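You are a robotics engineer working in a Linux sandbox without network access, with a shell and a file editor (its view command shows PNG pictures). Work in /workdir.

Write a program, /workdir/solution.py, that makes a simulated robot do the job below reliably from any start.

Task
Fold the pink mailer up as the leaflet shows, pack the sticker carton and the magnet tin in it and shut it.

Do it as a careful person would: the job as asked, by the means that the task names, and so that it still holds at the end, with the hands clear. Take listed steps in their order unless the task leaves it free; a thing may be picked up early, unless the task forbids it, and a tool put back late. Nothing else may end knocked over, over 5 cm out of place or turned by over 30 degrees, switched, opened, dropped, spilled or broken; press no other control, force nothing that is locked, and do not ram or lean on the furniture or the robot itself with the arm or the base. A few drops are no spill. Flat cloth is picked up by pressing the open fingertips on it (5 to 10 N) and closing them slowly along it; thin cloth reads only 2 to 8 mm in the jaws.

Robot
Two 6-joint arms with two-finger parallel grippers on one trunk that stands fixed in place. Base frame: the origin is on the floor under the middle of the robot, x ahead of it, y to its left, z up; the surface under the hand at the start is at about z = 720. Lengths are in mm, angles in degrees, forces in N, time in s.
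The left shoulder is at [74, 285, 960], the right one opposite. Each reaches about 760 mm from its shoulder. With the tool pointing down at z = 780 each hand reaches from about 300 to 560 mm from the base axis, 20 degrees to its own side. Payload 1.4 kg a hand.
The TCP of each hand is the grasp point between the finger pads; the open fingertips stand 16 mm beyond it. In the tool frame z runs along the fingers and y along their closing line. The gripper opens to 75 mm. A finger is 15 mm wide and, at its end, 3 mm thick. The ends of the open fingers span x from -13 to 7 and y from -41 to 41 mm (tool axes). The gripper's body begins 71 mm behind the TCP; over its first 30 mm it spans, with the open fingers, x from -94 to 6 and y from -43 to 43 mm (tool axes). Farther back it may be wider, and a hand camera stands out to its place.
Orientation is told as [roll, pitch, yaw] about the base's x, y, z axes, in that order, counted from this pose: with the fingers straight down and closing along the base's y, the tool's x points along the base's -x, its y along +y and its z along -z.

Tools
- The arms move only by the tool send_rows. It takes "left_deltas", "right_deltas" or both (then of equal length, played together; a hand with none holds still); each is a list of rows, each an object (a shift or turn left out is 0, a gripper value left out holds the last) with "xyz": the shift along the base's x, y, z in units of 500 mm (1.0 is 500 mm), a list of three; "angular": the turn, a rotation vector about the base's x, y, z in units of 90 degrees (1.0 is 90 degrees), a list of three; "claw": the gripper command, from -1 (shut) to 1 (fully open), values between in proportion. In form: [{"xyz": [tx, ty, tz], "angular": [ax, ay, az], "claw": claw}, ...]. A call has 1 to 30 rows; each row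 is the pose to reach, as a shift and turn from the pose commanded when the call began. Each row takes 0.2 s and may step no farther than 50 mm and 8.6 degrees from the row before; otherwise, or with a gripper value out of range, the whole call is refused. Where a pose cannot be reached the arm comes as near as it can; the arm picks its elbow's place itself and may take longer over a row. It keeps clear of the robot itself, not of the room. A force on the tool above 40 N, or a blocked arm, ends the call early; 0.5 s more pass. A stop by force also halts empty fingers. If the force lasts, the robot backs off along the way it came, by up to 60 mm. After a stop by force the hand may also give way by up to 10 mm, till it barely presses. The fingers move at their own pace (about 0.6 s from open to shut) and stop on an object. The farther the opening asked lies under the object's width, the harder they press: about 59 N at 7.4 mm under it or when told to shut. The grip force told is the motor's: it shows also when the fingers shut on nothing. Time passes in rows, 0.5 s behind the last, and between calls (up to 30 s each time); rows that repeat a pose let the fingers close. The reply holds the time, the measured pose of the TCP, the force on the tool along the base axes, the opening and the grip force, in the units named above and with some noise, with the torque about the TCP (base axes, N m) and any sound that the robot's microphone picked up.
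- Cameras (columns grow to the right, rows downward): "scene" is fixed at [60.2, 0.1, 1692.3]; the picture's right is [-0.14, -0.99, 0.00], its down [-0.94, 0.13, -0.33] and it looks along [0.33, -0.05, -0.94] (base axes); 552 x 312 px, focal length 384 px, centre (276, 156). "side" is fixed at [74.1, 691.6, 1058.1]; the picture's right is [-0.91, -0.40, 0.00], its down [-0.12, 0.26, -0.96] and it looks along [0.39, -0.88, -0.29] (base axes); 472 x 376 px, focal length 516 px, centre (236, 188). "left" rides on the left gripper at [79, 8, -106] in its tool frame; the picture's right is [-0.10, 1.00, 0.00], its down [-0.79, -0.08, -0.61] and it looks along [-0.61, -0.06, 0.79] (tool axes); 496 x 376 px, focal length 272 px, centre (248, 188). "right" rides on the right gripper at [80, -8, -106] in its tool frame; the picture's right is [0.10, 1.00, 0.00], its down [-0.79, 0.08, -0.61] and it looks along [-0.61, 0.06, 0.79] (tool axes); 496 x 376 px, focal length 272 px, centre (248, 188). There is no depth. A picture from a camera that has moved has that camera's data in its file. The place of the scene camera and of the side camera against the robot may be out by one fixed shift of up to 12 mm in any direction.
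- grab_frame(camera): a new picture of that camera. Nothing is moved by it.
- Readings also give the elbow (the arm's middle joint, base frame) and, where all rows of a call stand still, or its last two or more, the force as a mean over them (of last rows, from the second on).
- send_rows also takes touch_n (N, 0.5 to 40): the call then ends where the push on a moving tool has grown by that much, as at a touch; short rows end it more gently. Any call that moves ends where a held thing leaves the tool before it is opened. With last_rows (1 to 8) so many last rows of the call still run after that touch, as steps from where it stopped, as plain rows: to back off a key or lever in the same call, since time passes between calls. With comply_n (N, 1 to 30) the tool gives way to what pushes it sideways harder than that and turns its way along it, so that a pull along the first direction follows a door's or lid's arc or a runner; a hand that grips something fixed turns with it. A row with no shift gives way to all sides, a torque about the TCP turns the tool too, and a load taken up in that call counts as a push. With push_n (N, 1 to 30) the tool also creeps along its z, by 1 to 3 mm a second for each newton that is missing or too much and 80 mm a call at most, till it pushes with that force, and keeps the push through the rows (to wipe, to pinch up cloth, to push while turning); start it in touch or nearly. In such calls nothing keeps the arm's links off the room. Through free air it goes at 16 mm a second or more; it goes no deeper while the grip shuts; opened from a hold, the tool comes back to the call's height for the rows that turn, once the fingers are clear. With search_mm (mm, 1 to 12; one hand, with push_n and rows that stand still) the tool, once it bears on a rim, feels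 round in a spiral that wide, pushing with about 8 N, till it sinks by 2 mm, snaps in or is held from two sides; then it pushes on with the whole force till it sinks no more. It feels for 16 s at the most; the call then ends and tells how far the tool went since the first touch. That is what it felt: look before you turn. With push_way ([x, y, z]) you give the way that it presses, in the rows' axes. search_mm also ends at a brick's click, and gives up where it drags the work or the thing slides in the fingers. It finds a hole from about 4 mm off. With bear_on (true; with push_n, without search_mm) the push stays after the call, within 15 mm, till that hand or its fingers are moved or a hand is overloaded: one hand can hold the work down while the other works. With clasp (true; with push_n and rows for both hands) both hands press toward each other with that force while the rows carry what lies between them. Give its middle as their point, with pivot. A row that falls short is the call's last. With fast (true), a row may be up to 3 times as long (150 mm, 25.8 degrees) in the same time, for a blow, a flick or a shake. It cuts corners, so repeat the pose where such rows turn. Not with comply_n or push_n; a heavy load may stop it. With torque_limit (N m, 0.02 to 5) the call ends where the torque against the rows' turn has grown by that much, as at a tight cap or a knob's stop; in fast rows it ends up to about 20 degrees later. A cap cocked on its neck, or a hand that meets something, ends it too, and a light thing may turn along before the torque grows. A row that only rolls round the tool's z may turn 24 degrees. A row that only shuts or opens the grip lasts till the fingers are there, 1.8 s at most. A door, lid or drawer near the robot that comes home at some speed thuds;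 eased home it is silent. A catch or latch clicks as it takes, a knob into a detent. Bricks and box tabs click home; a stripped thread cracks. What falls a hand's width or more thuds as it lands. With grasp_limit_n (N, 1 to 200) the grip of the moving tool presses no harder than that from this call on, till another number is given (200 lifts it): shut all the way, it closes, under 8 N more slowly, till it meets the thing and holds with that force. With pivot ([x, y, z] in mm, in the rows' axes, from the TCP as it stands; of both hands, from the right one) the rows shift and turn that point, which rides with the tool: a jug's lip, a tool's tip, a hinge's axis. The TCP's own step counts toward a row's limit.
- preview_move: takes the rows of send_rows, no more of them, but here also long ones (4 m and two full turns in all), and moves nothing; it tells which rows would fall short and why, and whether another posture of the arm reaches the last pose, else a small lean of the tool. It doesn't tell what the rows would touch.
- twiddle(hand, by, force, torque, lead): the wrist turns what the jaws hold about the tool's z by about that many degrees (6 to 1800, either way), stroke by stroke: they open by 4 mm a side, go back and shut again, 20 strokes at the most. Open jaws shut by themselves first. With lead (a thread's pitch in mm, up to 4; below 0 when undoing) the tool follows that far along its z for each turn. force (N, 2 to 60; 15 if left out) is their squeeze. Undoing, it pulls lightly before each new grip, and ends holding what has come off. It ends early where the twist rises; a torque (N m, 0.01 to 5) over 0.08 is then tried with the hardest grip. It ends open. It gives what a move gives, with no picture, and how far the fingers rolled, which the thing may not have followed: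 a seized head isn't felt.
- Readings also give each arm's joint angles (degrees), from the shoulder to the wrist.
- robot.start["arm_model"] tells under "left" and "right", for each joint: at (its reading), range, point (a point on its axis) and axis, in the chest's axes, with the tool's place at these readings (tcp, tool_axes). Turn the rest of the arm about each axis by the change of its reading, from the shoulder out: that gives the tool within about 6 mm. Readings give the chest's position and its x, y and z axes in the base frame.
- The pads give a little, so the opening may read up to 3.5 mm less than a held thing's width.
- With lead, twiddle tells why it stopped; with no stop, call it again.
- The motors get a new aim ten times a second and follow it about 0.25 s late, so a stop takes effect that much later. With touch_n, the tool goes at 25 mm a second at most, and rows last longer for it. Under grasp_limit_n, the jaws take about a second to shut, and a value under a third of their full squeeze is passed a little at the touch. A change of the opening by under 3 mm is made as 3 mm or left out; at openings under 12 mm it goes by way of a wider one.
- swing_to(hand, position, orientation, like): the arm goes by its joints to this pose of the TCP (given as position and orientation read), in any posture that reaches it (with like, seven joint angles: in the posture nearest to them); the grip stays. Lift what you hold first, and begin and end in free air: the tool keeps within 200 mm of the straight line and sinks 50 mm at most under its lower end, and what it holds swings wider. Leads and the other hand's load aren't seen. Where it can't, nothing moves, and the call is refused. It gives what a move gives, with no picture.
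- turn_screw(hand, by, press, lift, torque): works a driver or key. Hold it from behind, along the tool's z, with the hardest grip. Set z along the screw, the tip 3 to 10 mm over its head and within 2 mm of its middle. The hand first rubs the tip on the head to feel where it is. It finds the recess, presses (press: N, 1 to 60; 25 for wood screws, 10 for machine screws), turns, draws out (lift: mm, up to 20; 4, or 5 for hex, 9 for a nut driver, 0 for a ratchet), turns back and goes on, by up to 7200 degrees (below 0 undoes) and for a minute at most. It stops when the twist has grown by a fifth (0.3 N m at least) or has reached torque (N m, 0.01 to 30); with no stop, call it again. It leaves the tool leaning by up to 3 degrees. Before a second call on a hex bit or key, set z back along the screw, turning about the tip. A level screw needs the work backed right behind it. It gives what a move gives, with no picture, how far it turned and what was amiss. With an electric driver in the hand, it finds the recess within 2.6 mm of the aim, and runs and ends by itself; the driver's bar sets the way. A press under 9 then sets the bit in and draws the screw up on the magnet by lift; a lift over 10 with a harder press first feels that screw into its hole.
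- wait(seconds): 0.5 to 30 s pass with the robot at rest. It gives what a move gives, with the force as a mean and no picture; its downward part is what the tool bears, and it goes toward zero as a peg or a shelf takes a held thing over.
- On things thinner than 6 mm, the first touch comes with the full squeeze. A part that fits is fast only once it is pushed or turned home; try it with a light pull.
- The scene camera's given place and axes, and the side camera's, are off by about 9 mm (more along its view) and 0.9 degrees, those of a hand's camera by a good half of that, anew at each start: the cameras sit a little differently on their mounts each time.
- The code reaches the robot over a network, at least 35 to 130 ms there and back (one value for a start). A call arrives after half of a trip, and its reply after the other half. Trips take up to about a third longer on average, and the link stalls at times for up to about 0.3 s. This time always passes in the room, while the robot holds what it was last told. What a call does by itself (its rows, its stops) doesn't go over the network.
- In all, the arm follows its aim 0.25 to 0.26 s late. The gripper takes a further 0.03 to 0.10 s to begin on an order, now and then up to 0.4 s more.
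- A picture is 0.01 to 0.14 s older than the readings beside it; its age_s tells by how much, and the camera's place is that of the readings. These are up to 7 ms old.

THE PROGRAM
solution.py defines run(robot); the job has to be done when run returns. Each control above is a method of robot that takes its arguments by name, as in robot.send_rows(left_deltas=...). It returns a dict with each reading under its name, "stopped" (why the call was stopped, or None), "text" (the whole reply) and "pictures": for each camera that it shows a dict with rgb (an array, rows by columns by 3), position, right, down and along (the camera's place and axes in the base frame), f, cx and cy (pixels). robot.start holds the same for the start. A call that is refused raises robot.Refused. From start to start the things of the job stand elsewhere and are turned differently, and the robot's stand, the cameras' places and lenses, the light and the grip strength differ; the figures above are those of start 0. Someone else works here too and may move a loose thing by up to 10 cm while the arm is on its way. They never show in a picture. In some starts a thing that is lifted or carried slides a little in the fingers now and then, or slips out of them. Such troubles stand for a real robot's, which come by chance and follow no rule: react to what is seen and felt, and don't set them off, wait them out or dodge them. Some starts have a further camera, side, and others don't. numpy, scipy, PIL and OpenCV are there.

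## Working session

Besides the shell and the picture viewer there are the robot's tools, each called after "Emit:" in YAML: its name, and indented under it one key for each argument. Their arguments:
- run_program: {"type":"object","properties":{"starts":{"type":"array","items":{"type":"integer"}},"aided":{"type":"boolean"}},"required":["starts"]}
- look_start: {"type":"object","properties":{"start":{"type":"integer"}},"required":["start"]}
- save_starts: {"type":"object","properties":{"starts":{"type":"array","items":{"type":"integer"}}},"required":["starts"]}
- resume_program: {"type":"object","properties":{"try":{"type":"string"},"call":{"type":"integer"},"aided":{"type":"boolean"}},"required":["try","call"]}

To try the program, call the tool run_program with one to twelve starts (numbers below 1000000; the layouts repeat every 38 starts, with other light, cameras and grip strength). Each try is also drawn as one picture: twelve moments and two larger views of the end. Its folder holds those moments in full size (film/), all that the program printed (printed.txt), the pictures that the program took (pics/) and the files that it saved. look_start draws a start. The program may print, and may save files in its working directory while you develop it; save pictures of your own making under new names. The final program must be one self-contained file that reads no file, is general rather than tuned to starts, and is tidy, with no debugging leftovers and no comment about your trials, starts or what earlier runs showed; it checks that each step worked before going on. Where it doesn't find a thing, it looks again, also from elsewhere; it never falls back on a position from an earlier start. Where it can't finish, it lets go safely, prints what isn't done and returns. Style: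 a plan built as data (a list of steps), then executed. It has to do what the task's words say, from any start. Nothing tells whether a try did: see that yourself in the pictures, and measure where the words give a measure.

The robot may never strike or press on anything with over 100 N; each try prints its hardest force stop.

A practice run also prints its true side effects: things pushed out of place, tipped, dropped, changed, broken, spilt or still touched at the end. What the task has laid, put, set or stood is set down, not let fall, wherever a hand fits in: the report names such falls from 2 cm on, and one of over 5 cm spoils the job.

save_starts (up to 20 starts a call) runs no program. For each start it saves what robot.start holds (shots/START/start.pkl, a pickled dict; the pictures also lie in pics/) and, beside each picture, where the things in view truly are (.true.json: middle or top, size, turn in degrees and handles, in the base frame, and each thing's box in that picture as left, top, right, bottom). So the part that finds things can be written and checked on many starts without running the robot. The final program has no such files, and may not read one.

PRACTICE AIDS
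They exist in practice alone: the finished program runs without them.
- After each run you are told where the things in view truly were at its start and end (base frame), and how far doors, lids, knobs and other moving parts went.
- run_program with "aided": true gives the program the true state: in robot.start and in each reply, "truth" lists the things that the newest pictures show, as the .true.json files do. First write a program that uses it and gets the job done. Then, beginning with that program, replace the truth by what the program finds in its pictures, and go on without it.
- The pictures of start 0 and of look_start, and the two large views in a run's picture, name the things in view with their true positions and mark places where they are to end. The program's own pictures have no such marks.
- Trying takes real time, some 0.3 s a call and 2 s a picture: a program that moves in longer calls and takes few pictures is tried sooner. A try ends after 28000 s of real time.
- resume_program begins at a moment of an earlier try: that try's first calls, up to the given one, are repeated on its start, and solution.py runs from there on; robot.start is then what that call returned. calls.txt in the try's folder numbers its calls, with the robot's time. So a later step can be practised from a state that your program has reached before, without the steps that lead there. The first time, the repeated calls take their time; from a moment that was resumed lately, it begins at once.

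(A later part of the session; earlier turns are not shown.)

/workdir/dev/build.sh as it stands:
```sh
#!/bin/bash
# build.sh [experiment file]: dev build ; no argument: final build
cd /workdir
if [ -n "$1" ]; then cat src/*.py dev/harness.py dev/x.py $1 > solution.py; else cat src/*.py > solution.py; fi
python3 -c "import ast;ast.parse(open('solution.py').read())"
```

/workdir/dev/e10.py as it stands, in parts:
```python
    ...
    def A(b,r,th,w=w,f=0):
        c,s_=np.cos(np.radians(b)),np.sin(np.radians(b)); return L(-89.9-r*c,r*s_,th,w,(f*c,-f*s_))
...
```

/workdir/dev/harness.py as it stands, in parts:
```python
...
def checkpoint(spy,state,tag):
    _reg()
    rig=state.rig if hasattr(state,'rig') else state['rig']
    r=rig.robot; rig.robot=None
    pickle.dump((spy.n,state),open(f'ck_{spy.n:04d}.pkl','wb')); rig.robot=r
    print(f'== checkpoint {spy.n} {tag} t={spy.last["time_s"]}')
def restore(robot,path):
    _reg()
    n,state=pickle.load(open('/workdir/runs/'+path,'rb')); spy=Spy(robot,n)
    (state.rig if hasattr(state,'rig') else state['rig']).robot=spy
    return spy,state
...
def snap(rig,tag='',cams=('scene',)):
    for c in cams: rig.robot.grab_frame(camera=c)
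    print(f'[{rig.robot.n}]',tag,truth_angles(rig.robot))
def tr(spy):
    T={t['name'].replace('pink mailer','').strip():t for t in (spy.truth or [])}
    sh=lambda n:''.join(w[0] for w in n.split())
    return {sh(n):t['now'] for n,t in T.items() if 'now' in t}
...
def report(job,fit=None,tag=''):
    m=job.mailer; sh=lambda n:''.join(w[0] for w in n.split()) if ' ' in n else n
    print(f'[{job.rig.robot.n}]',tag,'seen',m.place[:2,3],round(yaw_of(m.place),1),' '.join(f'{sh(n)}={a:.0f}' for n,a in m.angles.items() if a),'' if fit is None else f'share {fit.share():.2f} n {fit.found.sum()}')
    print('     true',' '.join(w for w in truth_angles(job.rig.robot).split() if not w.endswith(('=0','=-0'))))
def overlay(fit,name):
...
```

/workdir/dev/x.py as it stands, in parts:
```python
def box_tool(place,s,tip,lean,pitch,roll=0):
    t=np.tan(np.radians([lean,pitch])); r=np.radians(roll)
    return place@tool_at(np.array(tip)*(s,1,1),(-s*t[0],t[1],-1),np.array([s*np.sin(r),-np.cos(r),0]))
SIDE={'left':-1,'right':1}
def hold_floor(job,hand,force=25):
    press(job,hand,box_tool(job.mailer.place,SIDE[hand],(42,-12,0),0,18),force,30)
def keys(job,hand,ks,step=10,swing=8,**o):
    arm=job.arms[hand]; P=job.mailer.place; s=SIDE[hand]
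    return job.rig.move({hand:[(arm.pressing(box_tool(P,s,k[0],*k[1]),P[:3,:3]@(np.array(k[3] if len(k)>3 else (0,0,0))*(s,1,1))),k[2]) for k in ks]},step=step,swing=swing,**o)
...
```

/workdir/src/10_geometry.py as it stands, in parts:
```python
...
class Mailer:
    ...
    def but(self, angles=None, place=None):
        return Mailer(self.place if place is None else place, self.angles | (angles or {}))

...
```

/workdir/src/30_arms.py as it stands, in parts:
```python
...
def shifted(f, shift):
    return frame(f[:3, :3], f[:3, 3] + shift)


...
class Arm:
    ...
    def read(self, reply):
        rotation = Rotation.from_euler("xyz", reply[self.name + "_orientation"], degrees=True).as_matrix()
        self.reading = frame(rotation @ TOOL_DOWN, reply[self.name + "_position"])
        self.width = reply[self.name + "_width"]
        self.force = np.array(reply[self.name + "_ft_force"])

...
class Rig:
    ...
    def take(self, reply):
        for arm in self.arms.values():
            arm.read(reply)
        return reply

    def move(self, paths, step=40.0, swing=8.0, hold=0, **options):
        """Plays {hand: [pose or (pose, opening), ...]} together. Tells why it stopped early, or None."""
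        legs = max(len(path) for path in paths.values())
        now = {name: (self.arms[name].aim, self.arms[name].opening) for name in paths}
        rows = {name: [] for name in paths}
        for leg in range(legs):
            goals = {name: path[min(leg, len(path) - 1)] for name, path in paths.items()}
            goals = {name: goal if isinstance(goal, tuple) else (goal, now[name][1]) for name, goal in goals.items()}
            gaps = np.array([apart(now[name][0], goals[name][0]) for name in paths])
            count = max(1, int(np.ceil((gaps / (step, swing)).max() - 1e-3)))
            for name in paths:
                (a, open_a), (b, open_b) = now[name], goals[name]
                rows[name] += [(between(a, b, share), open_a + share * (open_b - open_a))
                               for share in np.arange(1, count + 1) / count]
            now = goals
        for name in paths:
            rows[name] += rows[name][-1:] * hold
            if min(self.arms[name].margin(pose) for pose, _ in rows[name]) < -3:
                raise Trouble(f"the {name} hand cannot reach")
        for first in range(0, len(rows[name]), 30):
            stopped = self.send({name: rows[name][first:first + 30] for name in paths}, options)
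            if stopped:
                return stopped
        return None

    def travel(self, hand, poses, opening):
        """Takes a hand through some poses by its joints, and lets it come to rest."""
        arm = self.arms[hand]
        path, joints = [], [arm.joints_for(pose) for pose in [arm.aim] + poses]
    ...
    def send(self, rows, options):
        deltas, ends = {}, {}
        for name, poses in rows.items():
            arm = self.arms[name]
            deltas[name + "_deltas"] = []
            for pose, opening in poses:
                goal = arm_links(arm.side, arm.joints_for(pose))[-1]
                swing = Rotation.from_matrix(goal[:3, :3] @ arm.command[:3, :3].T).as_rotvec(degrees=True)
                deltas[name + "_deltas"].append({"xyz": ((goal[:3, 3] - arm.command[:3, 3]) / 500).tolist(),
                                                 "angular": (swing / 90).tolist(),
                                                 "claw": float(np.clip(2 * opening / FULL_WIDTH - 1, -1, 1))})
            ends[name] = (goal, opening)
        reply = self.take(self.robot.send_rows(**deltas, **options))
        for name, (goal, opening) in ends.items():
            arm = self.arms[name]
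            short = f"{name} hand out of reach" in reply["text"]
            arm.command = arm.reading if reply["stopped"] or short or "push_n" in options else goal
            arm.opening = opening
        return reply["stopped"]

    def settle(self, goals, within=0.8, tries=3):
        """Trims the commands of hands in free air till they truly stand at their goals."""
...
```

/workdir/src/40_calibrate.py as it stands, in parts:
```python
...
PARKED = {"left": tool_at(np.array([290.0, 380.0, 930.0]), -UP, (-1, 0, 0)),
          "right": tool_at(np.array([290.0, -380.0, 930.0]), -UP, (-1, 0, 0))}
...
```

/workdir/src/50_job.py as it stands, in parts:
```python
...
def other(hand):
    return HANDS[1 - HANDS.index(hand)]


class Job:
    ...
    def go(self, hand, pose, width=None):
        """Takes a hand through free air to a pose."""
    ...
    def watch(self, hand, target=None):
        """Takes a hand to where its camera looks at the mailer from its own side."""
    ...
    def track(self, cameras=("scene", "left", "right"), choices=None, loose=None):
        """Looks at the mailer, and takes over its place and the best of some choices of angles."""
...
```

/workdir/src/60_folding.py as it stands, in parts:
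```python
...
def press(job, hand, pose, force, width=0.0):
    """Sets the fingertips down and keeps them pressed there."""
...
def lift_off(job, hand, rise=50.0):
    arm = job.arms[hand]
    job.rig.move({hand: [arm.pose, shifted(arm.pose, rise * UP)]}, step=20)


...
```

```bash
cd /workdir && cat >> dev/x.py <<'E'
def ear(job,hand,which,fine=False):
    m=job.mailer; sg=1 if which=='back' else -1; z=14
    y0=56.5+z/np.tan(np.radians(m.angles[which])); a0=m.angles[f'{hand} {which} ear']
    def K(th,r=38,f=0,off=7):
        ori=(45,10,-20) if sg<0 else [np.interp(th,(0,90,160),v) for v in ((50,50,32),(0,30,40),(0,-25,25))]
        c,s=np.cos(np.radians(th)),np.sin(np.radians(th))
        return ((89.9+r*c+off*s,sg*(y0-r*s+off*c),z),ori,0,(-f*s,-sg*f*c,0))
    k=K(a0,off=32); T=box_tool(m.place,SIDE[hand],k[0],*k[1])
    job.go(hand,shifted(T,-45*T[:3,2]),0); keys(job,hand,[k],15); job.rig.settle({hand:T},2)
    ks=[K(t,f=np.clip(.5+t/100,.3,3)) for t in np.linspace(a0,160,11)]
    for part in ([ks[:2],ks[2:4],ks[4:6],ks[6:8],ks[8:9],ks[9:10],ks[10:]] if fine else [ks]): keys(job,hand,part)
    if fine: job.rig.robot.grab_frame(camera='side')
    keys(job,hand,[K(t) for t in (140,120,100,80,60)]+[K(55,off=35)],15)
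    job.mailer=m.but({f'{hand} {which} ear':85})
E
cat > dev/e15.py <<'E'
def run(robot):
    spy,job=restore(robot,'030_start19/ck_0186.pkl'); rig=job.rig; snap(rig); spy.trace=job
    for hand in ('right','left'):
        spy.trace=None; hold_floor(job,other(hand)); spy.trace=job
        ear(job,hand,'back',hand=='right'); ear(job,hand,'front',hand=='right')
        spy.trace=None; job.watch(hand); lift_off(job,other(hand),70); 
        fit=job.track(choices=[[{f'{hand} {w} ear':a} for a in range(40,110,8)] for w in('front','back')]); report(job,fit); checkpoint(spy,job,'ears')
    overlay(fit,'o1')
E
dev/build.sh dev/e15.py
```

```text
(no output)
```

Emit:
resume_program:
  try: "030_start19"
  call: 186
  aided: true

```text
start 19: the program ran to its end; ended at 366 s after 61 calls; force stops 1, the hardest at 43 N; side effects: none; picture: runs/031_start19/film.png
truly, at the start (base frame, mm): pink mailer middle [436.0, -38.0, 721.0], turned -84.0 degrees; sticker carton middle [576.0, 327.0, 728.0], turned -65.0 degrees; pink mailer inside top [440.0, -37.0, 723.0], turned -84.0 degrees; magnet tin middle [585.0, -243.0, 728.0], turned -157.0 degrees; pink mailer left front ear middle [339.0, 67.0, 721.0], turned to -0.0 degrees (shut 90.0, open 0.0); pink mailer left inner wall middle [415.0, 149.0, 721.0], turned to 0.0 degrees (shut 90.0, open 0.0); pink mailer left wall top middle [418.0, 117.0, 721.0], turned to 0.0 degrees (shut 90.0, open 0.0); pink mailer left outer wall middle [422.0, 85.0, 721.0], turned to -0.0 degrees (shut 90.0, open 0.0); pink mailer front wall middle [351.0, -47.0, 721.0], turned to -0.0 degrees (shut 90.0, open 0.0); pink mailer left back ear middle [507.0, 86.0, 721.0], turned to 0.0 degrees (shut 90.0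, open 0.0); pink mailer back wall middle [521.0, -28.0, 721.0], turned to -0.0 degrees (shut 90.0, open 0.0); pink mailer left lid wing middle [594.0, 85.0, 721.0], turned to 0.0 degrees (shut 90.0, open 0.0); pink mailer right front ear middle [365.0, -161.0, 721.0], turned to 0.0 degrees (shut 90.0, open 0.0); pink mailer right outer wall middle [450.0, -160.0, 721.0], turned to -0.0 degrees (shut 90.0, open 0.0); pink mailer right inner wall middle [457.0, -225.0, 721.0], turned to 0.0 degrees (shut 90.0, open 0.0); pink mailer lid middle [605.0, -19.0, 721.0], turned to 0.0 degrees (shut 90.0, open 0.0)
truly, at the end (base frame, mm): pink mailer middle [436.0, -44.0, 722.0], turned -119.0 degrees; sticker carton middle [576.0, 327.0, 728.0], turned -65.0 degrees; pink mailer inside top [440.0, -46.0, 723.0], turned -119.0 degrees; magnet tin middle [585.0, -243.0, 728.0], turned -157.0 degrees; pink mailer tuck flap middle [567.0, -118.0, 892.0], turned to 4.4 degrees (shut 90.0, open 0.0); pink mailer lid middle [533.0, -98.0, 822.0], turned to -5.3 degrees (shut 90.0, open 0.0); pink mailer left front ear middle [428.0, 90.0, 747.0], turned to -25.9 degrees (shut 90.0, open 0.0); pink mailer right lid wing middle [482.0, -189.0, 822.0], turned to 0.0 degrees (shut 90.0, open 0.0); pink mailer front wall middle [381.0, -13.0, 750.0], turned to 77.3 degrees (shut 90.0, open 0.0); pink mailer right back ear middle [431.0, -148.0, 758.0], turned to 81.4 degrees (shut 90.0, open 0.0); pink mailer right front ear middle [359.0, -103.0, 754.0], turned to 89.6 degrees (shut 90.0, open 0.0); pink mailer left lid wing middle [584.0, -8.0, 822.0], turned to 0.1 degrees (shut 90.0, open 0.0); pink mailer back wall middle [497.0, -78.0, 748.0], turned to 64.2 degrees (shut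 90.0, open 0.0); pink mailer left outer wall middle [497.0, 63.0, 722.0], turned to 0.0 degrees (shut 90.0, open 0.0); pink mailer left wall top middle [513.0, 92.0, 722.0], turned to 0.1 degrees (shut 90.0, open 0.0); pink mailer left back ear middle [523.0, 15.0, 758.0], turned to 82.0 degrees (shut 90.0, open 0.0)
truly, parts that move: pink mailer left front ear turns from 90 (shut) to 0 (open) degrees: -0 at the start, -36.8 to -0 on the way, -25.9 at the end; pink mailer left inner wall turns from 90 (shut) to 0 (open) degrees: 0 at the start, 0 to 0 on the way, -0 at the end; pink mailer left wall top turns from 90 (shut) to 0 (open) degrees: 0 at the start, 0 to 0.1 on the way, 0.1 at the end; pink mailer left outer wall turns from 90 (shut) to 0 (open) degrees: -0 at the start, -0 to 0.2 on the way, 0 at the end; pink mailer front wall turns from 90 (shut) to 0 (open) degrees: -0 at the start, -0 to 91.4 on the way, 77.3 at the end; pink mailer left back ear turns from 90 (shut) to 0 (open) degrees: 0 at the start, -5.5 to 157.2 on the way, 82 at the end; pink mailer back wall turns from 90 (shut) to 0 (open) degrees: -0 at the start, -0 to 77.9 on the way, 64.2 at the end; pink mailer left lid wing turns from 90 (shut) to 0 (open) degrees: 0 at the start, 0 to 0.1 on the way, 0.1 at the end
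87]  box [410.0, 1.0, 721.0] yaw -91.0 tilt 0 lbe=-6 lfe=-36 llw=0 low=0 lwt=0 l=-5 rbe=-6 rfe=-36 rlw=0 row=1 rwt=0 tf=4
  193 r(160,97,45) w0 F(-0,-0,-0) | fw=83 rbe=-5 lfe=-36 bw=74 lbe=-5 x=410 yaw=-91
  194 r(126,96,16) w0 F(-1,0,-1) | 
  195 r(125,96,14) w0 F(-1,0,-1) | 
  196 r(128,60,12) w0 F(0,-0,0) | rbe=14 bw=77 rfe=-36
  197 r(124,42,13) w0 F(-2,-1,-0) | rbe=38
  198 r(106,24,13) w0 F(-2,0,-0) | rbe=73
  199 r(83,23,15) w0 F(-2,1,-1) | rbe=104
  200 r(72,29,15) w0 F(-1,1,-1) | rbe=121 bw=72
  201 r(63,37,17) w0 F(-1,1,-1) | rbe=140 bw=69
  202 r(55,46,19) w0 F(-1,2,-1) | rbe=156 fw=78 bw=66 rfe=-27 l=-5
  204 r(140,50,16) w0 F(0,-0,0) | rbe=82 rfe=-29
  205 r(132,-112,44) w0 F(-0,0,-0) | 
  206 r(99,-123,23) w0 F(-6,3,-7) | rfe=-47
  207 r(94,-128,23) w0 F(-4,5,-9) | rfe=-57
  208 r(93,-129,25) w0 F(-3,8,-11) | rfe=-59
  209 r(94,-128,28) w0 F(-4,12,-15) | 
  210 r(117,-96,29) w0 F(-4,4,-8) | rfe=-12
  211 r(125,-50,20) w0 F(-1,1,-2) | rfe=26 fw=91
  212 r(115,-30,17) w0 F(-2,1,-1) | rfe=53
  213 r(90,-22,17) w0 F(-3,1,-2) | rfe=94
  214 r(75,-24,17) w0 F(-2,-0,-1) | rfe=121 fw=83
  215 r(64,-33,14) w0 F(-2,-0,-1) | rfe=146 fw=81
  216 r(57,-46,11) w0 F(-1,-1,-0) | rfe=172
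  218 r(141,-47,11) w0 F(1,-0,1) | rfe=90
[224]  seen [409.2   1.9] -89.7 front=79 back=66 lid=-6 tuck=4 lfe=-37 lbe=-6 rfe=39 rbe=81 share 0.81 n 719
     true box [410.0, 1.0, 721.0] yaw -90.0 tilt 0 fw=79 lbe=-5 lfe=-36 rbe=82 rfe=90 row=1
== checkpoint 224 ears t=322.0
  229 l(-159,100,45) w0 F(0,-0,0) | 
  230 l(-126,101,17) w0 F(1,-0,-0) | 
  231 l(-125,97,12) w0 F(1,-0,-0) | 
  232 l(-124,97,12) w0 F(0,-0,0) | 
  233 l(-54,48,19) w0 F(1,2,-1) | lbe=157 fw=78 lfe=-29
  234 l(-140,53,16) w0 F(-0,-1,0) | lbe=82
  235 l(-133,-115,46) w0 F(1,0,-1) | 
  236 l(-105,-111,23) w0 F(10,2,-9) | 
  237 l(-103,-111,24) w0 F(19,3,-17) | lfe=-33
   [238] stopped: stopped in row 1 (left hand): the force on the tool passed its limit at 43 N (the readings are from after the stop); the commanded pose is now the measured one
  238 l(-101,-116,29) w0 F(0,0,0) | lfe=-37 fw=80 x=414
  239 l(-97,-105,20) w0 F(-1,-0,-1) | lfe=-34 x=420 y=-8
  240 l(-57,-50,6) w0 F(-1,-1,3) | fw=77 lfe=-26 x=436 y=-44 yaw=-118
  241 l(-141,-42,7) w0 F(-3,-2,5) | yaw=-120
[247]  seen [436.4 -43.4] -118.8 front=76 back=65 lid=-5 tuck=3 lfe=75 lbe=82 rfe=39 rbe=83 share 0.78 n 620
     true box [436.0, -44.0, 722.0] yaw -119.0 tilt 0 bw=64 fw=77 lbe=82 lfe=-26 l=-5 rbe=81 rfe=90 tf=4
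== checkpoint 247 ears t=366.0
```

```bash
cd /workdir
cat >> dev/x.py <<'E'
def pol(a,r): return np.array([r*np.cos(np.radians(a)),0,r*np.sin(np.radians(a))])
def true_state(job):
    t=tr(job.rig.robot); M={'fw':'front','bw':'back','l':'lid','tf':'tuck'}
    for s in ('left','right'): M.update({s[0]+k:s+' '+v for k,v in dict(fe='front ear',be='back ear',ow='outer',wt='top',iw='inner',lw='wing').items()})
    job.mailer=job.mailer.but({M[k]:v for k,v in t.items() if k in M})
def cupkey(A,lean,w,f=(0,0,0),y=0,pitch=0):
    "A = (X,z) of the inner finger's tip"
    c=np.array([np.cos(np.radians(lean)),-np.sin(np.radians(lean))])*w/2
    return ((A[0]+c[0],y,A[1]+c[1]),(lean,pitch,0),w,f)
E
cat > dev/e16.py <<'E'
def run(robot):
    spy,job=restore(robot,'031_start19/ck_0224.pkl'); rig=job.rig; job.mailer=job.mailer.but({'right front ear':90}); h='right'
    job.go('right',PARKED['right']); job.go('left',PARKED['left']); snap(rig)
    hold_floor(job,'left'); spy.trace=job; P=job.mailer.place
    press(job,h,box_tool(P,1,(228,0,0),8,0),5)
    o=(8,0,0)
    keys(job,h,[((219.5,0,0),o,0,(-3,0,-5)),((219.5,0,0),o,0,(-6,0,-5))],7)
    keys(job,h,[((219.5,0,0),o,0,(-5,0,0))],7)
    for a in (5,10,18,28): keys(job,h,[((156,0,0)+pol(a,63.5),o,0,pol(a,-4.5)+pol(a+90,.7))],7)
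    spy.grab_frame(camera='side'); snap(rig); checkpoint(spy,job,'lifted')
E
dev/build.sh dev/e16.py
```

```text
(no output)
```

Emit:
resume_program:
  try: "031_start19"
  call: 224
  aided: true

```text
start 19: the program ran to its end; ended at 353 s after 23 calls; force stops 0; side effects: order box is still touched; order box right inner is still touched; picture: runs/032_start19/film.png
truly, at the start (base frame, mm): pink mailer middle [436.0, -38.0, 721.0], turned -84.0 degrees; sticker carton middle [576.0, 327.0, 728.0], turned -65.0 degrees; pink mailer inside top [440.0, -37.0, 723.0], turned -84.0 degrees; magnet tin middle [585.0, -243.0, 728.0], turned -157.0 degrees; pink mailer left front ear middle [339.0, 67.0, 721.0], turned to -0.0 degrees (shut 90.0, open 0.0); pink mailer left inner wall middle [415.0, 149.0, 721.0], turned to 0.0 degrees (shut 90.0, open 0.0); pink mailer left wall top middle [418.0, 117.0, 721.0], turned to 0.0 degrees (shut 90.0, open 0.0); pink mailer left outer wall middle [422.0, 85.0, 721.0], turned to -0.0 degrees (shut 90.0, open 0.0); pink mailer front wall middle [351.0, -47.0, 721.0], turned to -0.0 degrees (shut 90.0, open 0.0); pink mailer left back ear middle [507.0, 86.0, 721.0], turned to 0.0 degrees (shut 90.0, open 0.0); pink mailer back wall middle [521.0, -28.0, 721.0], turned to -0.0 degrees (shut 90.0, open 0.0); pink mailer left lid wing middle [594.0, 85.0, 721.0], turned to 0.0 degrees (shut 90.0, open 0.0); pink mailer right front ear middle [365.0, -161.0, 721.0], turned to 0.0 degrees (shut 90.0, open 0.0); pink mailer right outer wall middle [450.0, -160.0, 721.0], turned to -0.0 degrees (shut 90.0, open 0.0); pink mailer right inner wall middle [457.0, -225.0, 721.0], turned to 0.0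 degrees (shut 90.0, open 0.0); pink mailer lid middle [605.0, -19.0, 721.0], turned to 0.0 degrees (shut 90.0, open 0.0)
truly, at the end (base frame, mm): pink mailer middle [410.0, 1.0, 721.0], turned -90.0 degrees; sticker carton middle [576.0, 327.0, 728.0], turned -65.0 degrees; pink mailer inside top [414.0, 1.0, 723.0], turned -90.0 degrees; magnet tin middle [585.0, -243.0, 728.0], turned -157.0 degrees; pink mailer right inner wall middle [409.0, -185.0, 739.0], turned to 6.2 degrees (shut 90.0, open 0.0); pink mailer front wall middle [348.0, 2.0, 750.0], turned to 79.3 degrees (shut 90.0, open 0.0); pink mailer right wall top middle [409.0, -154.0, 729.0], turned to 6.7 degrees (shut 90.0, open 0.0); pink mailer left outer wall middle [411.0, 124.0, 722.0], turned to 0.2 degrees (shut 90.0, open 0.0); pink mailer left front ear middle [335.0, 112.0, 746.0], turned to -36.0 degrees (shut 90.0, open 0.0); pink mailer back wall middle [479.0, 1.0, 749.0], turned to 65.5 degrees (shut 90.0, open 0.0); pink mailer right outer wall middle [409.0, -121.0, 725.0], turned to 6.4 degrees (shut 90.0, open 0.0); pink mailer left back ear middle [482.0, 116.0, 746.0], turned to -5.4 degrees (shut 90.0, open 0.0); pink mailer left wall top middle [411.0, 157.0, 722.0], turned to 0.1 degrees (shut 90.0, open 0.0); pink mailer right back ear middle [455.0, -93.0, 757.0], turned to 81.6 degrees (shut 90.0, open 0.0); pink mailer right front ear middle [372.0, -88.0, 754.0], turned to 89.8 degrees (shut 90.0, open 0.0); pink mailer left inner wall middle [412.0, 190.0, 722.0], turned to -0.0 degrees (shut 90.0, open 0.0)
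truly, parts that move: pink mailer left front ear turns from 90 (shut) to 0 (open) degrees: -0 at the start, -36.3 to -0 on the way, -36 at the end; pink mailer left inner wall turns from 90 (shut) to 0 (open) degrees: 0 at the start, 0 to 0 on the way, -0 at the end; pink mailer left wall top turns from 90 (shut) to 0 (open) degrees: 0 at the start, 0 to 0.1 on the way, 0.1 at the end; pink mailer left outer wall turns from 90 (shut) to 0 (open) degrees: -0 at the start, -0 to 0.2 on the way, 0.2 at the end; pink mailer front wall turns from 90 (shut) to 0 (open) degrees: -0 at the start, -0 to 91.4 on the way, 79.3 at the end; pink mailer left back ear turns from 90 (shut) to 0 (open) degrees: 0 at the start, -5.5 to 0 on the way, -5.4 at the end; pink mailer back wall turns from 90 (shut) to 0 (open) degrees: -0 at the start, -0 to 77.9 on the way, 65.5 at the end; pink mailer left lid wing turns from 90 (shut) to 0 (open) degrees: 0 at the start, 0 to 0.1 on the way, 0.1 at the end
[227]  box [410.0, 1.0, 721.0] yaw -90.0 tilt 0 lbe=-5 lfe=-36 liw=-0 llw=0 low=0 lwt=0 rbe=82 rfe=90 riw=-0 rlw=0 row=1 rwt=0
  234 r(229,-3,45) w0 F(-0,0,1) | fw=79 lfe=-36 bw=66 lbe=-5 rfe=90 rbe=82 x=410 yaw=-90
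  235 r(228,-0,11) w0 F(-0,0,-0) | 
  236 r(230,-0,11) w0 F(-0,0,-1) | 
  237 r(228,-1,9) w0 F(-0,0,-0) | 
  238 r(228,1,10) w0 F(-0,0,-0) | 
  239 r(229,1,-3) w0 F(-0,-0,-4) | 
  240 r(216,1,-3) w0 F(-5,-0,-3) | 
  241 r(217,1,-2) w0 F(-4,-0,1) | 
  242 r(217,1,2) w0 F(-4,-0,2) | row=2
  243 r(216,1,8) w0 F(-4,-0,2) | riw=2 rwt=2
  244 r(215,1,15) w0 F(-3,-0,2) | riw=4 rwt=4 row=5
  245 r(213,1,23) w0 F(-4,-0,2) | riw=6 rwt=7 row=6
[247]  box [410.0, 1.0, 721.0] yaw -90.0 tilt 0 bw=66 fw=79 lbe=-5 lfe=-36 liw=-0 low=0 lwt=0 rbe=82 rfe=90 riw=6 row=6 rwt=7
== checkpoint 247 lifted t=352.3
```

```bash
cd /workdir && cat > dev/e17.py <<'E'
def run(robot):
    spy,job=restore(robot,'032_start19/ck_0247.pkl'); rig=job.rig; h='right'; snap(rig); spy.trace=job
    for k in [((200,32),30,0,(-1.5,0,1)),((168,48),45,0,(-1,0,1)),((135,72),50,0,(-1.5,0,.5)),((110,86),50,60,(-1.5,0,0)),((80,90),50,70,(-1.5,0,-1)),((58,80),48,65,(-1.5,0,-1.5)),((50,58),30,54,(-1,0,-2)),((58,36),10,39,(0,0,-2)),((75,24),3,21,(0,0,-1)),((80,22),0,15,(0,0,0)),((85,22),0,6,(0,0,0))]:
        keys(job,h,[cupkey(*k)],10); print('      grip',spy.last['right_grip_force'])
        if k[2] in (65,39,6): spy.grab_frame(camera='right');spy.grab_frame(camera='scene')
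    keys(job,h,[cupkey((75,22),0,30)]*2); keys(job,h,[cupkey((75,90),0,30)],20)
    spy.trace=None; job.watch(h); snap(rig,'',('right','scene')); checkpoint(spy,job,'rolled')
E
dev/build.sh dev/e17.py
```

```text
(no output)
```

Emit:
resume_program:
  try: "032_start19"
  call: 247
  aided: true

```text
start 19: the program ran to its end; ended at 378 s after 23 calls; force stops 0; side effects: order box is still touched; picture: runs/033_start19/film.png
truly, at the start (base frame, mm): pink mailer middle [436.0, -38.0, 721.0], turned -84.0 degrees; sticker carton middle [576.0, 327.0, 728.0], turned -65.0 degrees; pink mailer inside top [440.0, -37.0, 723.0], turned -84.0 degrees; magnet tin middle [585.0, -243.0, 728.0], turned -157.0 degrees; pink mailer left front ear middle [339.0, 67.0, 721.0], turned to -0.0 degrees (shut 90.0, open 0.0); pink mailer left inner wall middle [415.0, 149.0, 721.0], turned to 0.0 degrees (shut 90.0, open 0.0); pink mailer left wall top middle [418.0, 117.0, 721.0], turned to 0.0 degrees (shut 90.0, open 0.0); pink mailer left outer wall middle [422.0, 85.0, 721.0], turned to -0.0 degrees (shut 90.0, open 0.0); pink mailer front wall middle [351.0, -47.0, 721.0], turned to -0.0 degrees (shut 90.0, open 0.0); pink mailer left back ear middle [507.0, 86.0, 721.0], turned to 0.0 degrees (shut 90.0, open 0.0); pink mailer back wall middle [521.0, -28.0, 721.0], turned to -0.0 degrees (shut 90.0, open 0.0); pink mailer left lid wing middle [594.0, 85.0, 721.0], turned to 0.0 degrees (shut 90.0, open 0.0); pink mailer right front ear middle [365.0, -161.0, 721.0], turned to 0.0 degrees (shut 90.0, open 0.0); pink mailer right outer wall middle [450.0, -160.0, 721.0], turned to -0.0 degrees (shut 90.0, open 0.0); pink mailer right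 inner wall middle [457.0, -225.0, 721.0], turned to 0.0 degrees (shut 90.0, open 0.0); pink mailer lid middle [605.0, -19.0, 721.0], turned to 0.0 degrees (shut 90.0, open 0.0)
truly, at the end (base frame, mm): pink mailer middle [410.0, 1.0, 721.0], turned -90.0 degrees; sticker carton middle [576.0, 327.0, 728.0], turned -65.0 degrees; pink mailer inside top [414.0, 1.0, 723.0], turned -90.0 degrees; magnet tin middle [585.0, -243.0, 728.0], turned -157.0 degrees; pink mailer front wall middle [347.0, 1.0, 750.0], turned to 77.5 degrees (shut 90.0, open 0.0); pink mailer left outer wall middle [410.0, 124.0, 722.0], turned to 0.2 degrees (shut 90.0, open 0.0); pink mailer left front ear middle [334.0, 112.0, 746.0], turned to -33.5 degrees (shut 90.0, open 0.0); pink mailer back wall middle [479.0, 1.0, 748.0], turned to 65.2 degrees (shut 90.0, open 0.0); pink mailer left back ear middle [480.0, 116.0, 746.0], turned to -5.4 degrees (shut 90.0, open 0.0); pink mailer left wall top middle [410.0, 157.0, 722.0], turned to 0.1 degrees (shut 90.0, open 0.0); pink mailer right inner wall middle [410.0, -104.0, 799.0], turned to 50.5 degrees (shut 90.0, open 0.0); pink mailer right front ear middle [371.0, -89.0, 754.0], turned to 89.8 degrees (shut 90.0, open 0.0); pink mailer left inner wall middle [410.0, 189.0, 722.0], turned to -0.0 degrees (shut 90.0, open 0.0); pink mailer right wall top middle [410.0, -124.0, 775.0], turned to 26.3 degrees (shut 90.0, open 0.0); pink mailer right back ear middle [456.0, -92.0, 757.0], turned to 81.6 degrees (shut 90.0, open 0.0); pink mailer right outer wall middle [410.0, -108.0, 747.0], turned to 57.4 degrees (shut 90.0, open 0.0)
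truly, parts that move: pink mailer left front ear turns from 90 (shut) to 0 (open) degrees: -0 at the start, -36 to -0 on the way, -33.5 at the end; pink mailer left inner wall turns from 90 (shut) to 0 (open) degrees: 0 at the start, 0 to 0 on the way, -0 at the end; pink mailer left wall top turns from 90 (shut) to 0 (open) degrees: 0 at the start, 0 to 0.1 on the way, 0.1 at the end; pink mailer left outer wall turns from 90 (shut) to 0 (open) degrees: -0 at the start, -0 to 0.2 on the way, 0.2 at the end; pink mailer front wall turns from 90 (shut) to 0 (open) degrees: -0 at the start, -0 to 79.3 on the way, 77.5 at the end; pink mailer left back ear turns from 90 (shut) to 0 (open) degrees: 0 at the start, -5.4 to 0 on the way, -5.4 at the end; pink mailer back wall turns from 90 (shut) to 0 (open) degrees: -0 at the start, -0 to 66.3 on the way, 65.2 at the end; pink mailer left lid wing turns from 90 (shut) to 0 (open) degrees: 0 at the start, 0 to 0.1 on the way, 0.1 at the end
[248]  box [410.0, 1.0, 721.0] yaw -90.0 tilt 0 bw=66 fw=79 lbe=-5 lfe=-36 liw=-0 low=0 lwt=0 rbe=82 rfe=90 riw=6 row=6 rwt=7
  249 r(209,2,34) w0 F(-5,0,-1) | riw=10 fw=79 rwt=10 lfe=-36 bw=66 row=9 lbe=-5 rbe=82 rfe=90 x=410 yaw=-90
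      grip 43.7
  250 r(173,2,50) w0 F(-3,0,-1) | riw=18 rwt=24 row=19
      grip 43.7
  251 r(136,-1,70) w0 F(-2,0,0) | riw=12 rwt=17 row=53
      grip 44.0
  252 r(130,1,65) w60 F(-2,0,-1) | row=71
      grip 0.0
  253 r(103,-0,62) w70 F(-2,0,-1) | row=89 rbe=89
      grip 0.1
  254 r(85,-1,56) w64 F(-4,0,-3) | rwt=28 row=95 riw=20 rbe=104 rfe=125
      grip 0.1
  257 r(76,-1,48) w54 F(-2,0,-4) | rwt=54 row=99 riw=25 rbe=118 rfe=149
      grip 0.0
  258 r(73,-1,49) w39 F(-1,1,-8) | rwt=46 riw=52 rbe=115
      grip 0.5
  261 r(74,-0,54) w24 F(0,1,-12) | rwt=33 riw=69 rfe=146 fw=78
      grip 17.2
  262 r(77,-0,56) w17 F(0,1,-13) | rwt=35 riw=67
      grip 12.6
  263 r(77,-0,57) w15 F(0,1,-13) | rwt=14 riw=90 rbe=114 rfe=145 lfe=-34
      grip 48.2
  266 r(81,1,56) w30 F(-0,1,-13) | rwt=34 riw=68 rbe=110
  267 r(90,-2,85) w30 F(1,0,2) | riw=55 rwt=29 row=70 rfe=90 rbe=82
[270]  box [410.0, 1.0, 721.0] yaw -90.0 tilt 0 bw=65 fw=78 lbe=-5 lfe=-34 liw=-0 low=0 lwt=0 rbe=82 rfe=90 riw=50 row=57 rwt=26
== checkpoint 270 rolled t=377.3
```

```bash
cd /workdir
cat >> dev/x.py <<'E'
def strip_pt(t1,t23,r):
    return (np.array([93.1,0,1.3])+pol(t1,59.2)+pol(t1+t23/2,6.9)+pol(t1+t23,r)+pol(t1+t23-90,1.3))[[0,2]]
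def cup2(t1,t23,r,zB,f=(0,0,0),dB=0):
    A=strip_pt(t1,t23,r); B=np.array([94.5+zB/np.tan(np.radians(t1))+dB,zB]); d=B-A
    return cupkey(A,np.degrees(np.arctan2(-d[1],d[0])),np.linalg.norm(d),f)
E
cat > dev/e17.py <<'E'
def run(robot):
    spy,job=restore(robot,'033_start19/ck_0270.pkl'); rig=job.rig; h='right'; snap(rig); P=job.mailer.place
    k=cupkey((125,110),48,70); job.go(h,box_tool(P,1,k[0],*k[1]),70);  spy.trace=job
    for k in [cupkey((100,90),48,70),cup2(78,85,40,32,(-1,0,-1),3),cup2(84,110,40,30,(0,0,-1.5)),cup2(86,130,40,28,(0,0,-2)),cup2(88,145,40,26,(0,0,-2)),cup2(89,160,40,22,(0,0,-2)),cup2(90,170,40,20,(0,0,-2)),cupkey((87,20),0,6,(0,0,-2)),cupkey((90,20),0,0,(0,0,-10))]:
        print('   ->',np.round(k[0]),round(k[1][0]),round(k[2]),end=''); keys(job,h,[k],10); print('      grip',spy.last['right_grip_force'])
    spy.grab_frame(camera='side')
    keys(job,h,[cupkey((75,22),0,30)]*2); keys(job,h,[cupkey((75,90),0,30)],20)
    spy.trace=None; job.watch(h); snap(rig,'',('right','scene')); checkpoint(spy,job,'rolled')
E
dev/build.sh dev/e17.py
```

```text
(no output)
```

Emit:
resume_program:
  try: "033_start19"
  call: 270
  aided: true

```text
start 19: the program ran to its end; ended at 397 s after 17 calls; force stops 0; side effects: none; picture: runs/034_start19/film.png
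truly, at the start (base frame, mm): pink mailer middle [436.0, -38.0, 721.0], turned -84.0 degrees; sticker carton middle [576.0, 327.0, 728.0], turned -65.0 degrees; pink mailer inside top [440.0, -37.0, 723.0], turned -84.0 degrees; magnet tin middle [585.0, -243.0, 728.0], turned -157.0 degrees; pink mailer left front ear middle [339.0, 67.0, 721.0], turned to -0.0 degrees (shut 90.0, open 0.0); pink mailer left inner wall middle [415.0, 149.0, 721.0], turned to 0.0 degrees (shut 90.0, open 0.0); pink mailer left wall top middle [418.0, 117.0, 721.0], turned to 0.0 degrees (shut 90.0, open 0.0); pink mailer left outer wall middle [422.0, 85.0, 721.0], turned to -0.0 degrees (shut 90.0, open 0.0); pink mailer front wall middle [351.0, -47.0, 721.0], turned to -0.0 degrees (shut 90.0, open 0.0); pink mailer left back ear middle [507.0, 86.0, 721.0], turned to 0.0 degrees (shut 90.0, open 0.0); pink mailer back wall middle [521.0, -28.0, 721.0], turned to -0.0 degrees (shut 90.0, open 0.0); pink mailer left lid wing middle [594.0, 85.0, 721.0], turned to 0.0 degrees (shut 90.0, open 0.0); pink mailer right front ear middle [365.0, -161.0, 721.0], turned to 0.0 degrees (shut 90.0, open 0.0); pink mailer right outer wall middle [450.0, -160.0, 721.0], turned to -0.0 degrees (shut 90.0, open 0.0); pink mailer right inner wall middle [457.0, -225.0, 721.0], turned to 0.0 degrees (shut 90.0, open 0.0); pink mailer lid middle [605.0, -19.0, 721.0], turned to 0.0 degrees (shut 90.0, open 0.0)
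truly, at the end (base frame, mm): pink mailer middle [409.0, 3.0, 721.0], turned -91.0 degrees; sticker carton middle [576.0, 327.0, 728.0], turned -65.0 degrees; pink mailer inside top [413.0, 3.0, 723.0], turned -91.0 degrees; magnet tin middle [585.0, -243.0, 728.0], turned -157.0 degrees; pink mailer front wall middle [346.0, 4.0, 750.0], turned to 78.5 degrees (shut 90.0, open 0.0); pink mailer left outer wall middle [410.0, 126.0, 722.0], turned to 0.7 degrees (shut 90.0, open 0.0); pink mailer back wall middle [475.0, 2.0, 749.0], turned to 69.4 degrees (shut 90.0, open 0.0); pink mailer left front ear middle [335.0, 115.0, 746.0], turned to -33.6 degrees (shut 90.0, open 0.0); pink mailer left back ear middle [479.0, 117.0, 747.0], turned to -5.4 degrees (shut 90.0, open 0.0); pink mailer left wall top middle [411.0, 159.0, 722.0], turned to 0.1 degrees (shut 90.0, open 0.0); pink mailer right front ear middle [369.0, -86.0, 754.0], turned to 89.6 degrees (shut 90.0, open 0.0); pink mailer right inner wall middle [407.0, -98.0, 793.0], turned to 64.1 degrees (shut 90.0, open 0.0); pink mailer right back ear middle [450.0, -91.0, 757.0], turned to 81.6 degrees (shut 90.0, open 0.0); pink mailer lid middle [509.0, 2.0, 826.0], turned to -4.7 degrees (shut 90.0, open 0.0); pink mailer right outer wall middle [407.0, -106.0, 747.0], turned to 57.6 degrees (shut 90.0, open 0.0); pink mailer right wall top middle [407.0, -122.0, 775.0], turned to 26.4 degrees (shut 90.0, open 0.0)
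truly, parts that move: pink mailer left front ear turns from 90 (shut) to 0 (open) degrees: -0 at the start, -36 to -0 on the way, -33.6 at the end; pink mailer left inner wall turns from 90 (shut) to 0 (open) degrees: 0 at the start, 0 to 0 on the way, -0 at the end; pink mailer left wall top turns from 90 (shut) to 0 (open) degrees: 0 at the start, 0 to 0.1 on the way, 0.1 at the end; pink mailer left outer wall turns from 90 (shut) to 0 (open) degrees: -0 at the start, -0 to 0.7 on the way, 0.7 at the end; pink mailer front wall turns from 90 (shut) to 0 (open) degrees: -0 at the start, -0 to 79.3 on the way, 78.5 at the end; pink mailer left back ear turns from 90 (shut) to 0 (open) degrees: 0 at the start, -5.4 to 0 on the way, -5.4 at the end; pink mailer back wall turns from 90 (shut) to 0 (open) degrees: -0 at the start, -0 to 69.4 on the way, 69.4 at the end; pink mailer left lid wing turns from 90 (shut) to 0 (open) degrees: 0 at the start, 0 to 0 on the way, 0 at the end
[271]  box [410.0, 1.0, 721.0] yaw -90.0 tilt 0 bw=65 fw=78 lbe=-5 lfe=-34 liw=-0 low=0 lwt=0 rbe=82 rfe=90 riw=50 row=57 rwt=26
   -> [123.   0.  64.] 48 70  273 r(125,2,67) w70 F(-2,0,-1) | rwt=26 riw=50 row=57 fw=78 rbe=82 rfe=90 lfe=-34 bw=65 lbe=-5 x=410 yaw=-90
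      grip 0.0
   -> [84.  0. 55.] 49 61  274 r(85,0,56) w61 F(-1,-0,-1) | rwt=30 riw=57 row=74
      grip 0.0
   -> [76.  0. 43.] 32 50  275 r(76,-1,44) w51 F(-0,0,-2) | rwt=35 riw=70 row=85 rbe=100
      grip 0.5
   -> [77.  0. 35.] 19 41   [276] stopped: stopped in row 2 (right hand): the held thing left the tool; the commanded pose is now the measured one
  276 r(73,-1,48) w40 F(0,0,0) | rwt=33 riw=73 row=91 rfe=95 rbe=96 bw=68 y=3
      grip 0.2
   -> [79.  0. 29.] 10 32  277 r(74,1,40) w33 F(-0,0,-6) | riw=98 row=89 rfe=90 rbe=89 y=8
      grip 5.6
   -> [83.  0. 23.] 7 23  278 r(76,1,38) w28 F(0,1,-7) | rwt=26 riw=109
      grip 42.3
   -> [86.  0. 21.] 7 17  279 r(76,1,38) w27 F(1,1,-8) | rwt=24 riw=112
      grip 52.2
   -> [90.  0. 20.] 0 6  280 r(76,0,39) w26 F(2,1,-8) | 
      grip 47.1
   -> [90.  0. 20.] 0 0  281 r(76,1,38) w26 F(1,1,-17) | rwt=26
      grip 47.0
  283 r(76,2,40) w31 F(1,1,-6) | riw=105
   [284] stopped: stopped in row 4 (right hand): the held thing left the tool; the commanded pose is now the measured one
  284 r(87,-0,84) w30 F(0,0,0) | riw=67 row=63 rbe=82 y=3
[287]  box [409.0, 3.0, 721.0] yaw -91.0 tilt 0 bw=69 fw=78 lbe=-5 lfe=-34 low=1 lwt=0 l=-5 rbe=82 rfe=90 riw=64 row=58 rwt=26
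== checkpoint 287 rolled t=396.6
```

```bash
cd /workdir
python3 - <<'E'
p='/workdir/src/30_arms.py'; s=open(p).read()
s=s.replace("""        for first in range(0, len(rows[name]), 30):
            stopped = self.send({name: rows[name][first:first + 30] for name in paths}, options)
            if stopped:
                return stopped
        return None
""","""        for first in range(0, len(rows[name]), 30):
            stopped = self.send({name: rows[name][first:first + 30] for name in paths}, options)
            if stopped and "left the tool" in stopped and not carrying:
                done = first + int(re.search(r"row (\\d+)", stopped + " row 1")[1]) - 1
                return self.move({name: rows[name][done:] for name in paths}, step, swing, **options)
            if stopped:
                return stopped
        return None
""").replace("def move(self, paths, step=40.0, swing=8.0, hold=0, **options):","def move(self, paths, step=40.0, swing=8.0, hold=0, carrying=False, **options):")
s=s.replace("""            short = f"{name} hand out of reach" in reply["text"]
            arm.command = arm.reading if reply["stopped"] or short or "push_n" in options else goal
            arm.opening = opening
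        return reply["stopped"]
""","""            arm.command, arm.opening = goal, opening
            if reply["stopped"] or f"{name} hand out of reach" in reply["text"]:
                self.aim_anew(arm, reply)
        return reply["stopped"]

    def aim_anew(self, arm, reply):
        \"\"\"After a call that ended early, tells the arm to stay where it reads, so that its command is known again.\"\"\"
        arm.command, arm.opening = arm.reading, arm.width
        try:
            self.take(self.robot.swing_to(hand=arm.name, position=reply[arm.name + "_position"],
                                          orientation=reply[arm.name + "_orientation"],
                                          like=reply[arm.name + "_joint angles"]))
        except self.robot.Refused as e:
            print("refused", e)
""")
open(p,'w').write(s)
p='/workdir/src/10_geometry.py'; s=open(p).read(); open(p,'w').write("import re\n\n"+s)
E
cat >> dev/x.py <<'E'
def nudge(job,hand,which,f=2.5):
    P=job.mailer.place; s=SIDE[hand]
    if which=='front': ks=[((50,-105,75),(30,10,0),0),((50,-100,45),(30,10,0),0),((50,-70,45),(30,10,0),0,(0,f,0))]
    else: ks=[((140,105,50),(62,-15,0),0),((72,100,32),(62,-15,0),0),((72,63,32),(62,-15,0),0,(0,-f,0))]
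    job.go(hand,box_tool(P,s,ks[0][0],*ks[0][1]),0); keys(job,hand,ks[1:],9); keys(job,hand,ks[1::-1],9)
def cup3(t1,t23,r,zB,f=(0,0,0),dB=0,dz=0):
    A=strip_pt(t1,t23,r)-(0,dz); B=np.array([94.5+zB/np.tan(np.radians(t1))+dB,zB]); d=B-A
    return cupkey(A,np.degrees(np.arctan2(-d[1],d[0])),np.linalg.norm(d),f)
E
cat > dev/e17.py <<'E'
def run(robot):
    spy,job=restore(robot,'033_start19/ck_0270.pkl'); rig=job.rig; h='right'; snap(rig); P=job.mailer.place; true_state(job); spy.trace=job
    nudge(job,h,'back'); nudge(job,h,'front')
    k=cupkey((125,110),52,74); job.go(h,box_tool(P,1,k[0],*k[1]),74)
    def play(ks):
      for k in ks:
        print('   ->',np.round(k[0]),round(k[1][0]),round(k[2]),end=''); keys(job,h,[k],10); print('      grip',spy.last['right_grip_force'])
    play([cupkey((100,90),52,74),cup3(78,85,40,22,(-1,0,-1),3),cup3(84,110,40,20,(0,0,-1.5)),cup3(87,130,40,20,(0,0,-2),0,1),cup3(88,145,40,20,(0,0,-2),0,2)])
    checkpoint(spy,job,'half'); spy.grab_frame(camera='right'); spy.grab_frame(camera='scene')
    play([cup3(89,160,40,20,(0,0,-2),0,3),cup3(90,170,40,20,(0,0,-2),0,3),cupkey((87,18),-12,6,(0,0,-2))])
    checkpoint(spy,job,'squeezed')
    keys(job,h,[cupkey((75,22),0,30)]*2); keys(job,h,[cupkey((75,90),0,30)],20)
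    spy.trace=None; job.watch(h); snap(rig,'',('right','scene')); checkpoint(spy,job,'rolled')
E
dev/build.sh dev/e17.py
```

```text
(no output)
```

Emit:
resume_program:
  try: "033_start19"
  call: 270
  aided: true

```text
start 19: the program crashed; ended at 378 s after 1 calls; force stops 0; side effects: order box is still touched; picture: runs/035_start19/film.png
truly, at the start (base frame, mm): pink mailer middle [436.0, -38.0, 721.0], turned -84.0 degrees; sticker carton middle [576.0, 327.0, 728.0], turned -65.0 degrees; pink mailer inside top [440.0, -37.0, 723.0], turned -84.0 degrees; magnet tin middle [585.0, -243.0, 728.0], turned -157.0 degrees; pink mailer left front ear middle [339.0, 67.0, 721.0], turned to -0.0 degrees (shut 90.0, open 0.0); pink mailer left inner wall middle [415.0, 149.0, 721.0], turned to 0.0 degrees (shut 90.0, open 0.0); pink mailer left wall top middle [418.0, 117.0, 721.0], turned to 0.0 degrees (shut 90.0, open 0.0); pink mailer left outer wall middle [422.0, 85.0, 721.0], turned to -0.0 degrees (shut 90.0, open 0.0); pink mailer front wall middle [351.0, -47.0, 721.0], turned to -0.0 degrees (shut 90.0, open 0.0); pink mailer left back ear middle [507.0, 86.0, 721.0], turned to 0.0 degrees (shut 90.0, open 0.0); pink mailer back wall middle [521.0, -28.0, 721.0], turned to -0.0 degrees (shut 90.0, open 0.0); pink mailer left lid wing middle [594.0, 85.0, 721.0], turned to 0.0 degrees (shut 90.0, open 0.0); pink mailer right front ear middle [365.0, -161.0, 721.0], turned to 0.0 degrees (shut 90.0, open 0.0); pink mailer right outer wall middle [450.0, -160.0, 721.0], turned to -0.0 degrees (shut 90.0, open 0.0); pink mailer right inner wall middle [457.0, -225.0, 721.0], turned to 0.0 degrees (shut 90.0, open 0.0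); pink mailer lid middle [605.0, -19.0, 721.0], turned to 0.0 degrees (shut 90.0, open 0.0)
truly, at the end (base frame, mm): pink mailer middle [410.0, 1.0, 721.0], turned -90.0 degrees; sticker carton middle [576.0, 327.0, 728.0], turned -65.0 degrees; pink mailer inside top [414.0, 1.0, 723.0], turned -90.0 degrees; magnet tin middle [585.0, -243.0, 728.0], turned -157.0 degrees; pink mailer front wall middle [347.0, 1.0, 750.0], turned to 77.5 degrees (shut 90.0, open 0.0); pink mailer left outer wall middle [410.0, 124.0, 722.0], turned to 0.2 degrees (shut 90.0, open 0.0); pink mailer left front ear middle [334.0, 112.0, 746.0], turned to -33.5 degrees (shut 90.0, open 0.0); pink mailer back wall middle [479.0, 1.0, 748.0], turned to 65.2 degrees (shut 90.0, open 0.0); pink mailer left back ear middle [480.0, 116.0, 746.0], turned to -5.4 degrees (shut 90.0, open 0.0); pink mailer left wall top middle [410.0, 157.0, 722.0], turned to 0.1 degrees (shut 90.0, open 0.0); pink mailer right inner wall middle [410.0, -104.0, 799.0], turned to 50.5 degrees (shut 90.0, open 0.0); pink mailer right front ear middle [371.0, -89.0, 754.0], turned to 89.8 degrees (shut 90.0, open 0.0); pink mailer left inner wall middle [410.0, 189.0, 722.0], turned to -0.0 degrees (shut 90.0, open 0.0); pink mailer right wall top middle [410.0, -124.0, 775.0], turned to 26.3 degrees (shut 90.0, open 0.0); pink mailer right back ear middle [456.0, -92.0, 757.0], turned to 81.6 degrees (shut 90.0, open 0.0); pink mailer right outer wall middle [410.0, -108.0, 747.0], turned to 57.4 degrees (shut 90.0, open 0.0)
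truly, parts that move: pink mailer left front ear turns from 90 (shut) to 0 (open) degrees: -0 at the start, -33.5 to -0 on the way, -33.5 at the end; pink mailer left inner wall turns from 90 (shut) to 0 (open) degrees: 0 at the start, 0 to 0 on the way, -0 at the end; pink mailer left wall top turns from 90 (shut) to 0 (open) degrees: 0 at the start, 0 to 0.1 on the way, 0.1 at the end; pink mailer left outer wall turns from 90 (shut) to 0 (open) degrees: -0 at the start, -0 to 0.2 on the way, 0.2 at the end; pink mailer front wall turns from 90 (shut) to 0 (open) degrees: -0 at the start, -0 to 77.5 on the way, 77.5 at the end; pink mailer left back ear turns from 90 (shut) to 0 (open) degrees: 0 at the start, -5.4 to 0 on the way, -5.4 at the end; pink mailer back wall turns from 90 (shut) to 0 (open) degrees: -0 at the start, -0 to 65.2 on the way, 65.2 at the end; pink mailer left lid wing turns from 90 (shut) to 0 (open) degrees: 0 at the start, 0 to 0 on the way, 0 at the end
[271]  box [410.0, 1.0, 721.0] yaw -90.0 tilt 0 bw=65 fw=78 lbe=-5 lfe=-34 liw=-0 low=0 lwt=0 rbe=82 rfe=90 riw=50 row=57 rwt=26
Traceback (most recent call last):
  File "solution.py", line 1156, in run
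    nudge(job,h,'back'); nudge(job,h,'front')
    ~~~~~^^^^^^^^^^^^^^
  File "solution.py", line 1150, in nudge
    job.go(hand,box_tool(P,s,ks[0][0],*ks[0][1]),0); keys(job,hand,ks[1:],9); keys(job,hand,ks[1::-1],9)
    ~~~~~~^^^^^^^^^^^^^^^^^^^^^^^^^^^^^^^^^^^^^^^^^
  File "solution.py", line 873, in go
    raise Trouble(f"the {hand} hand cannot reach")
<run_path>.Trouble: the right hand cannot reach
```

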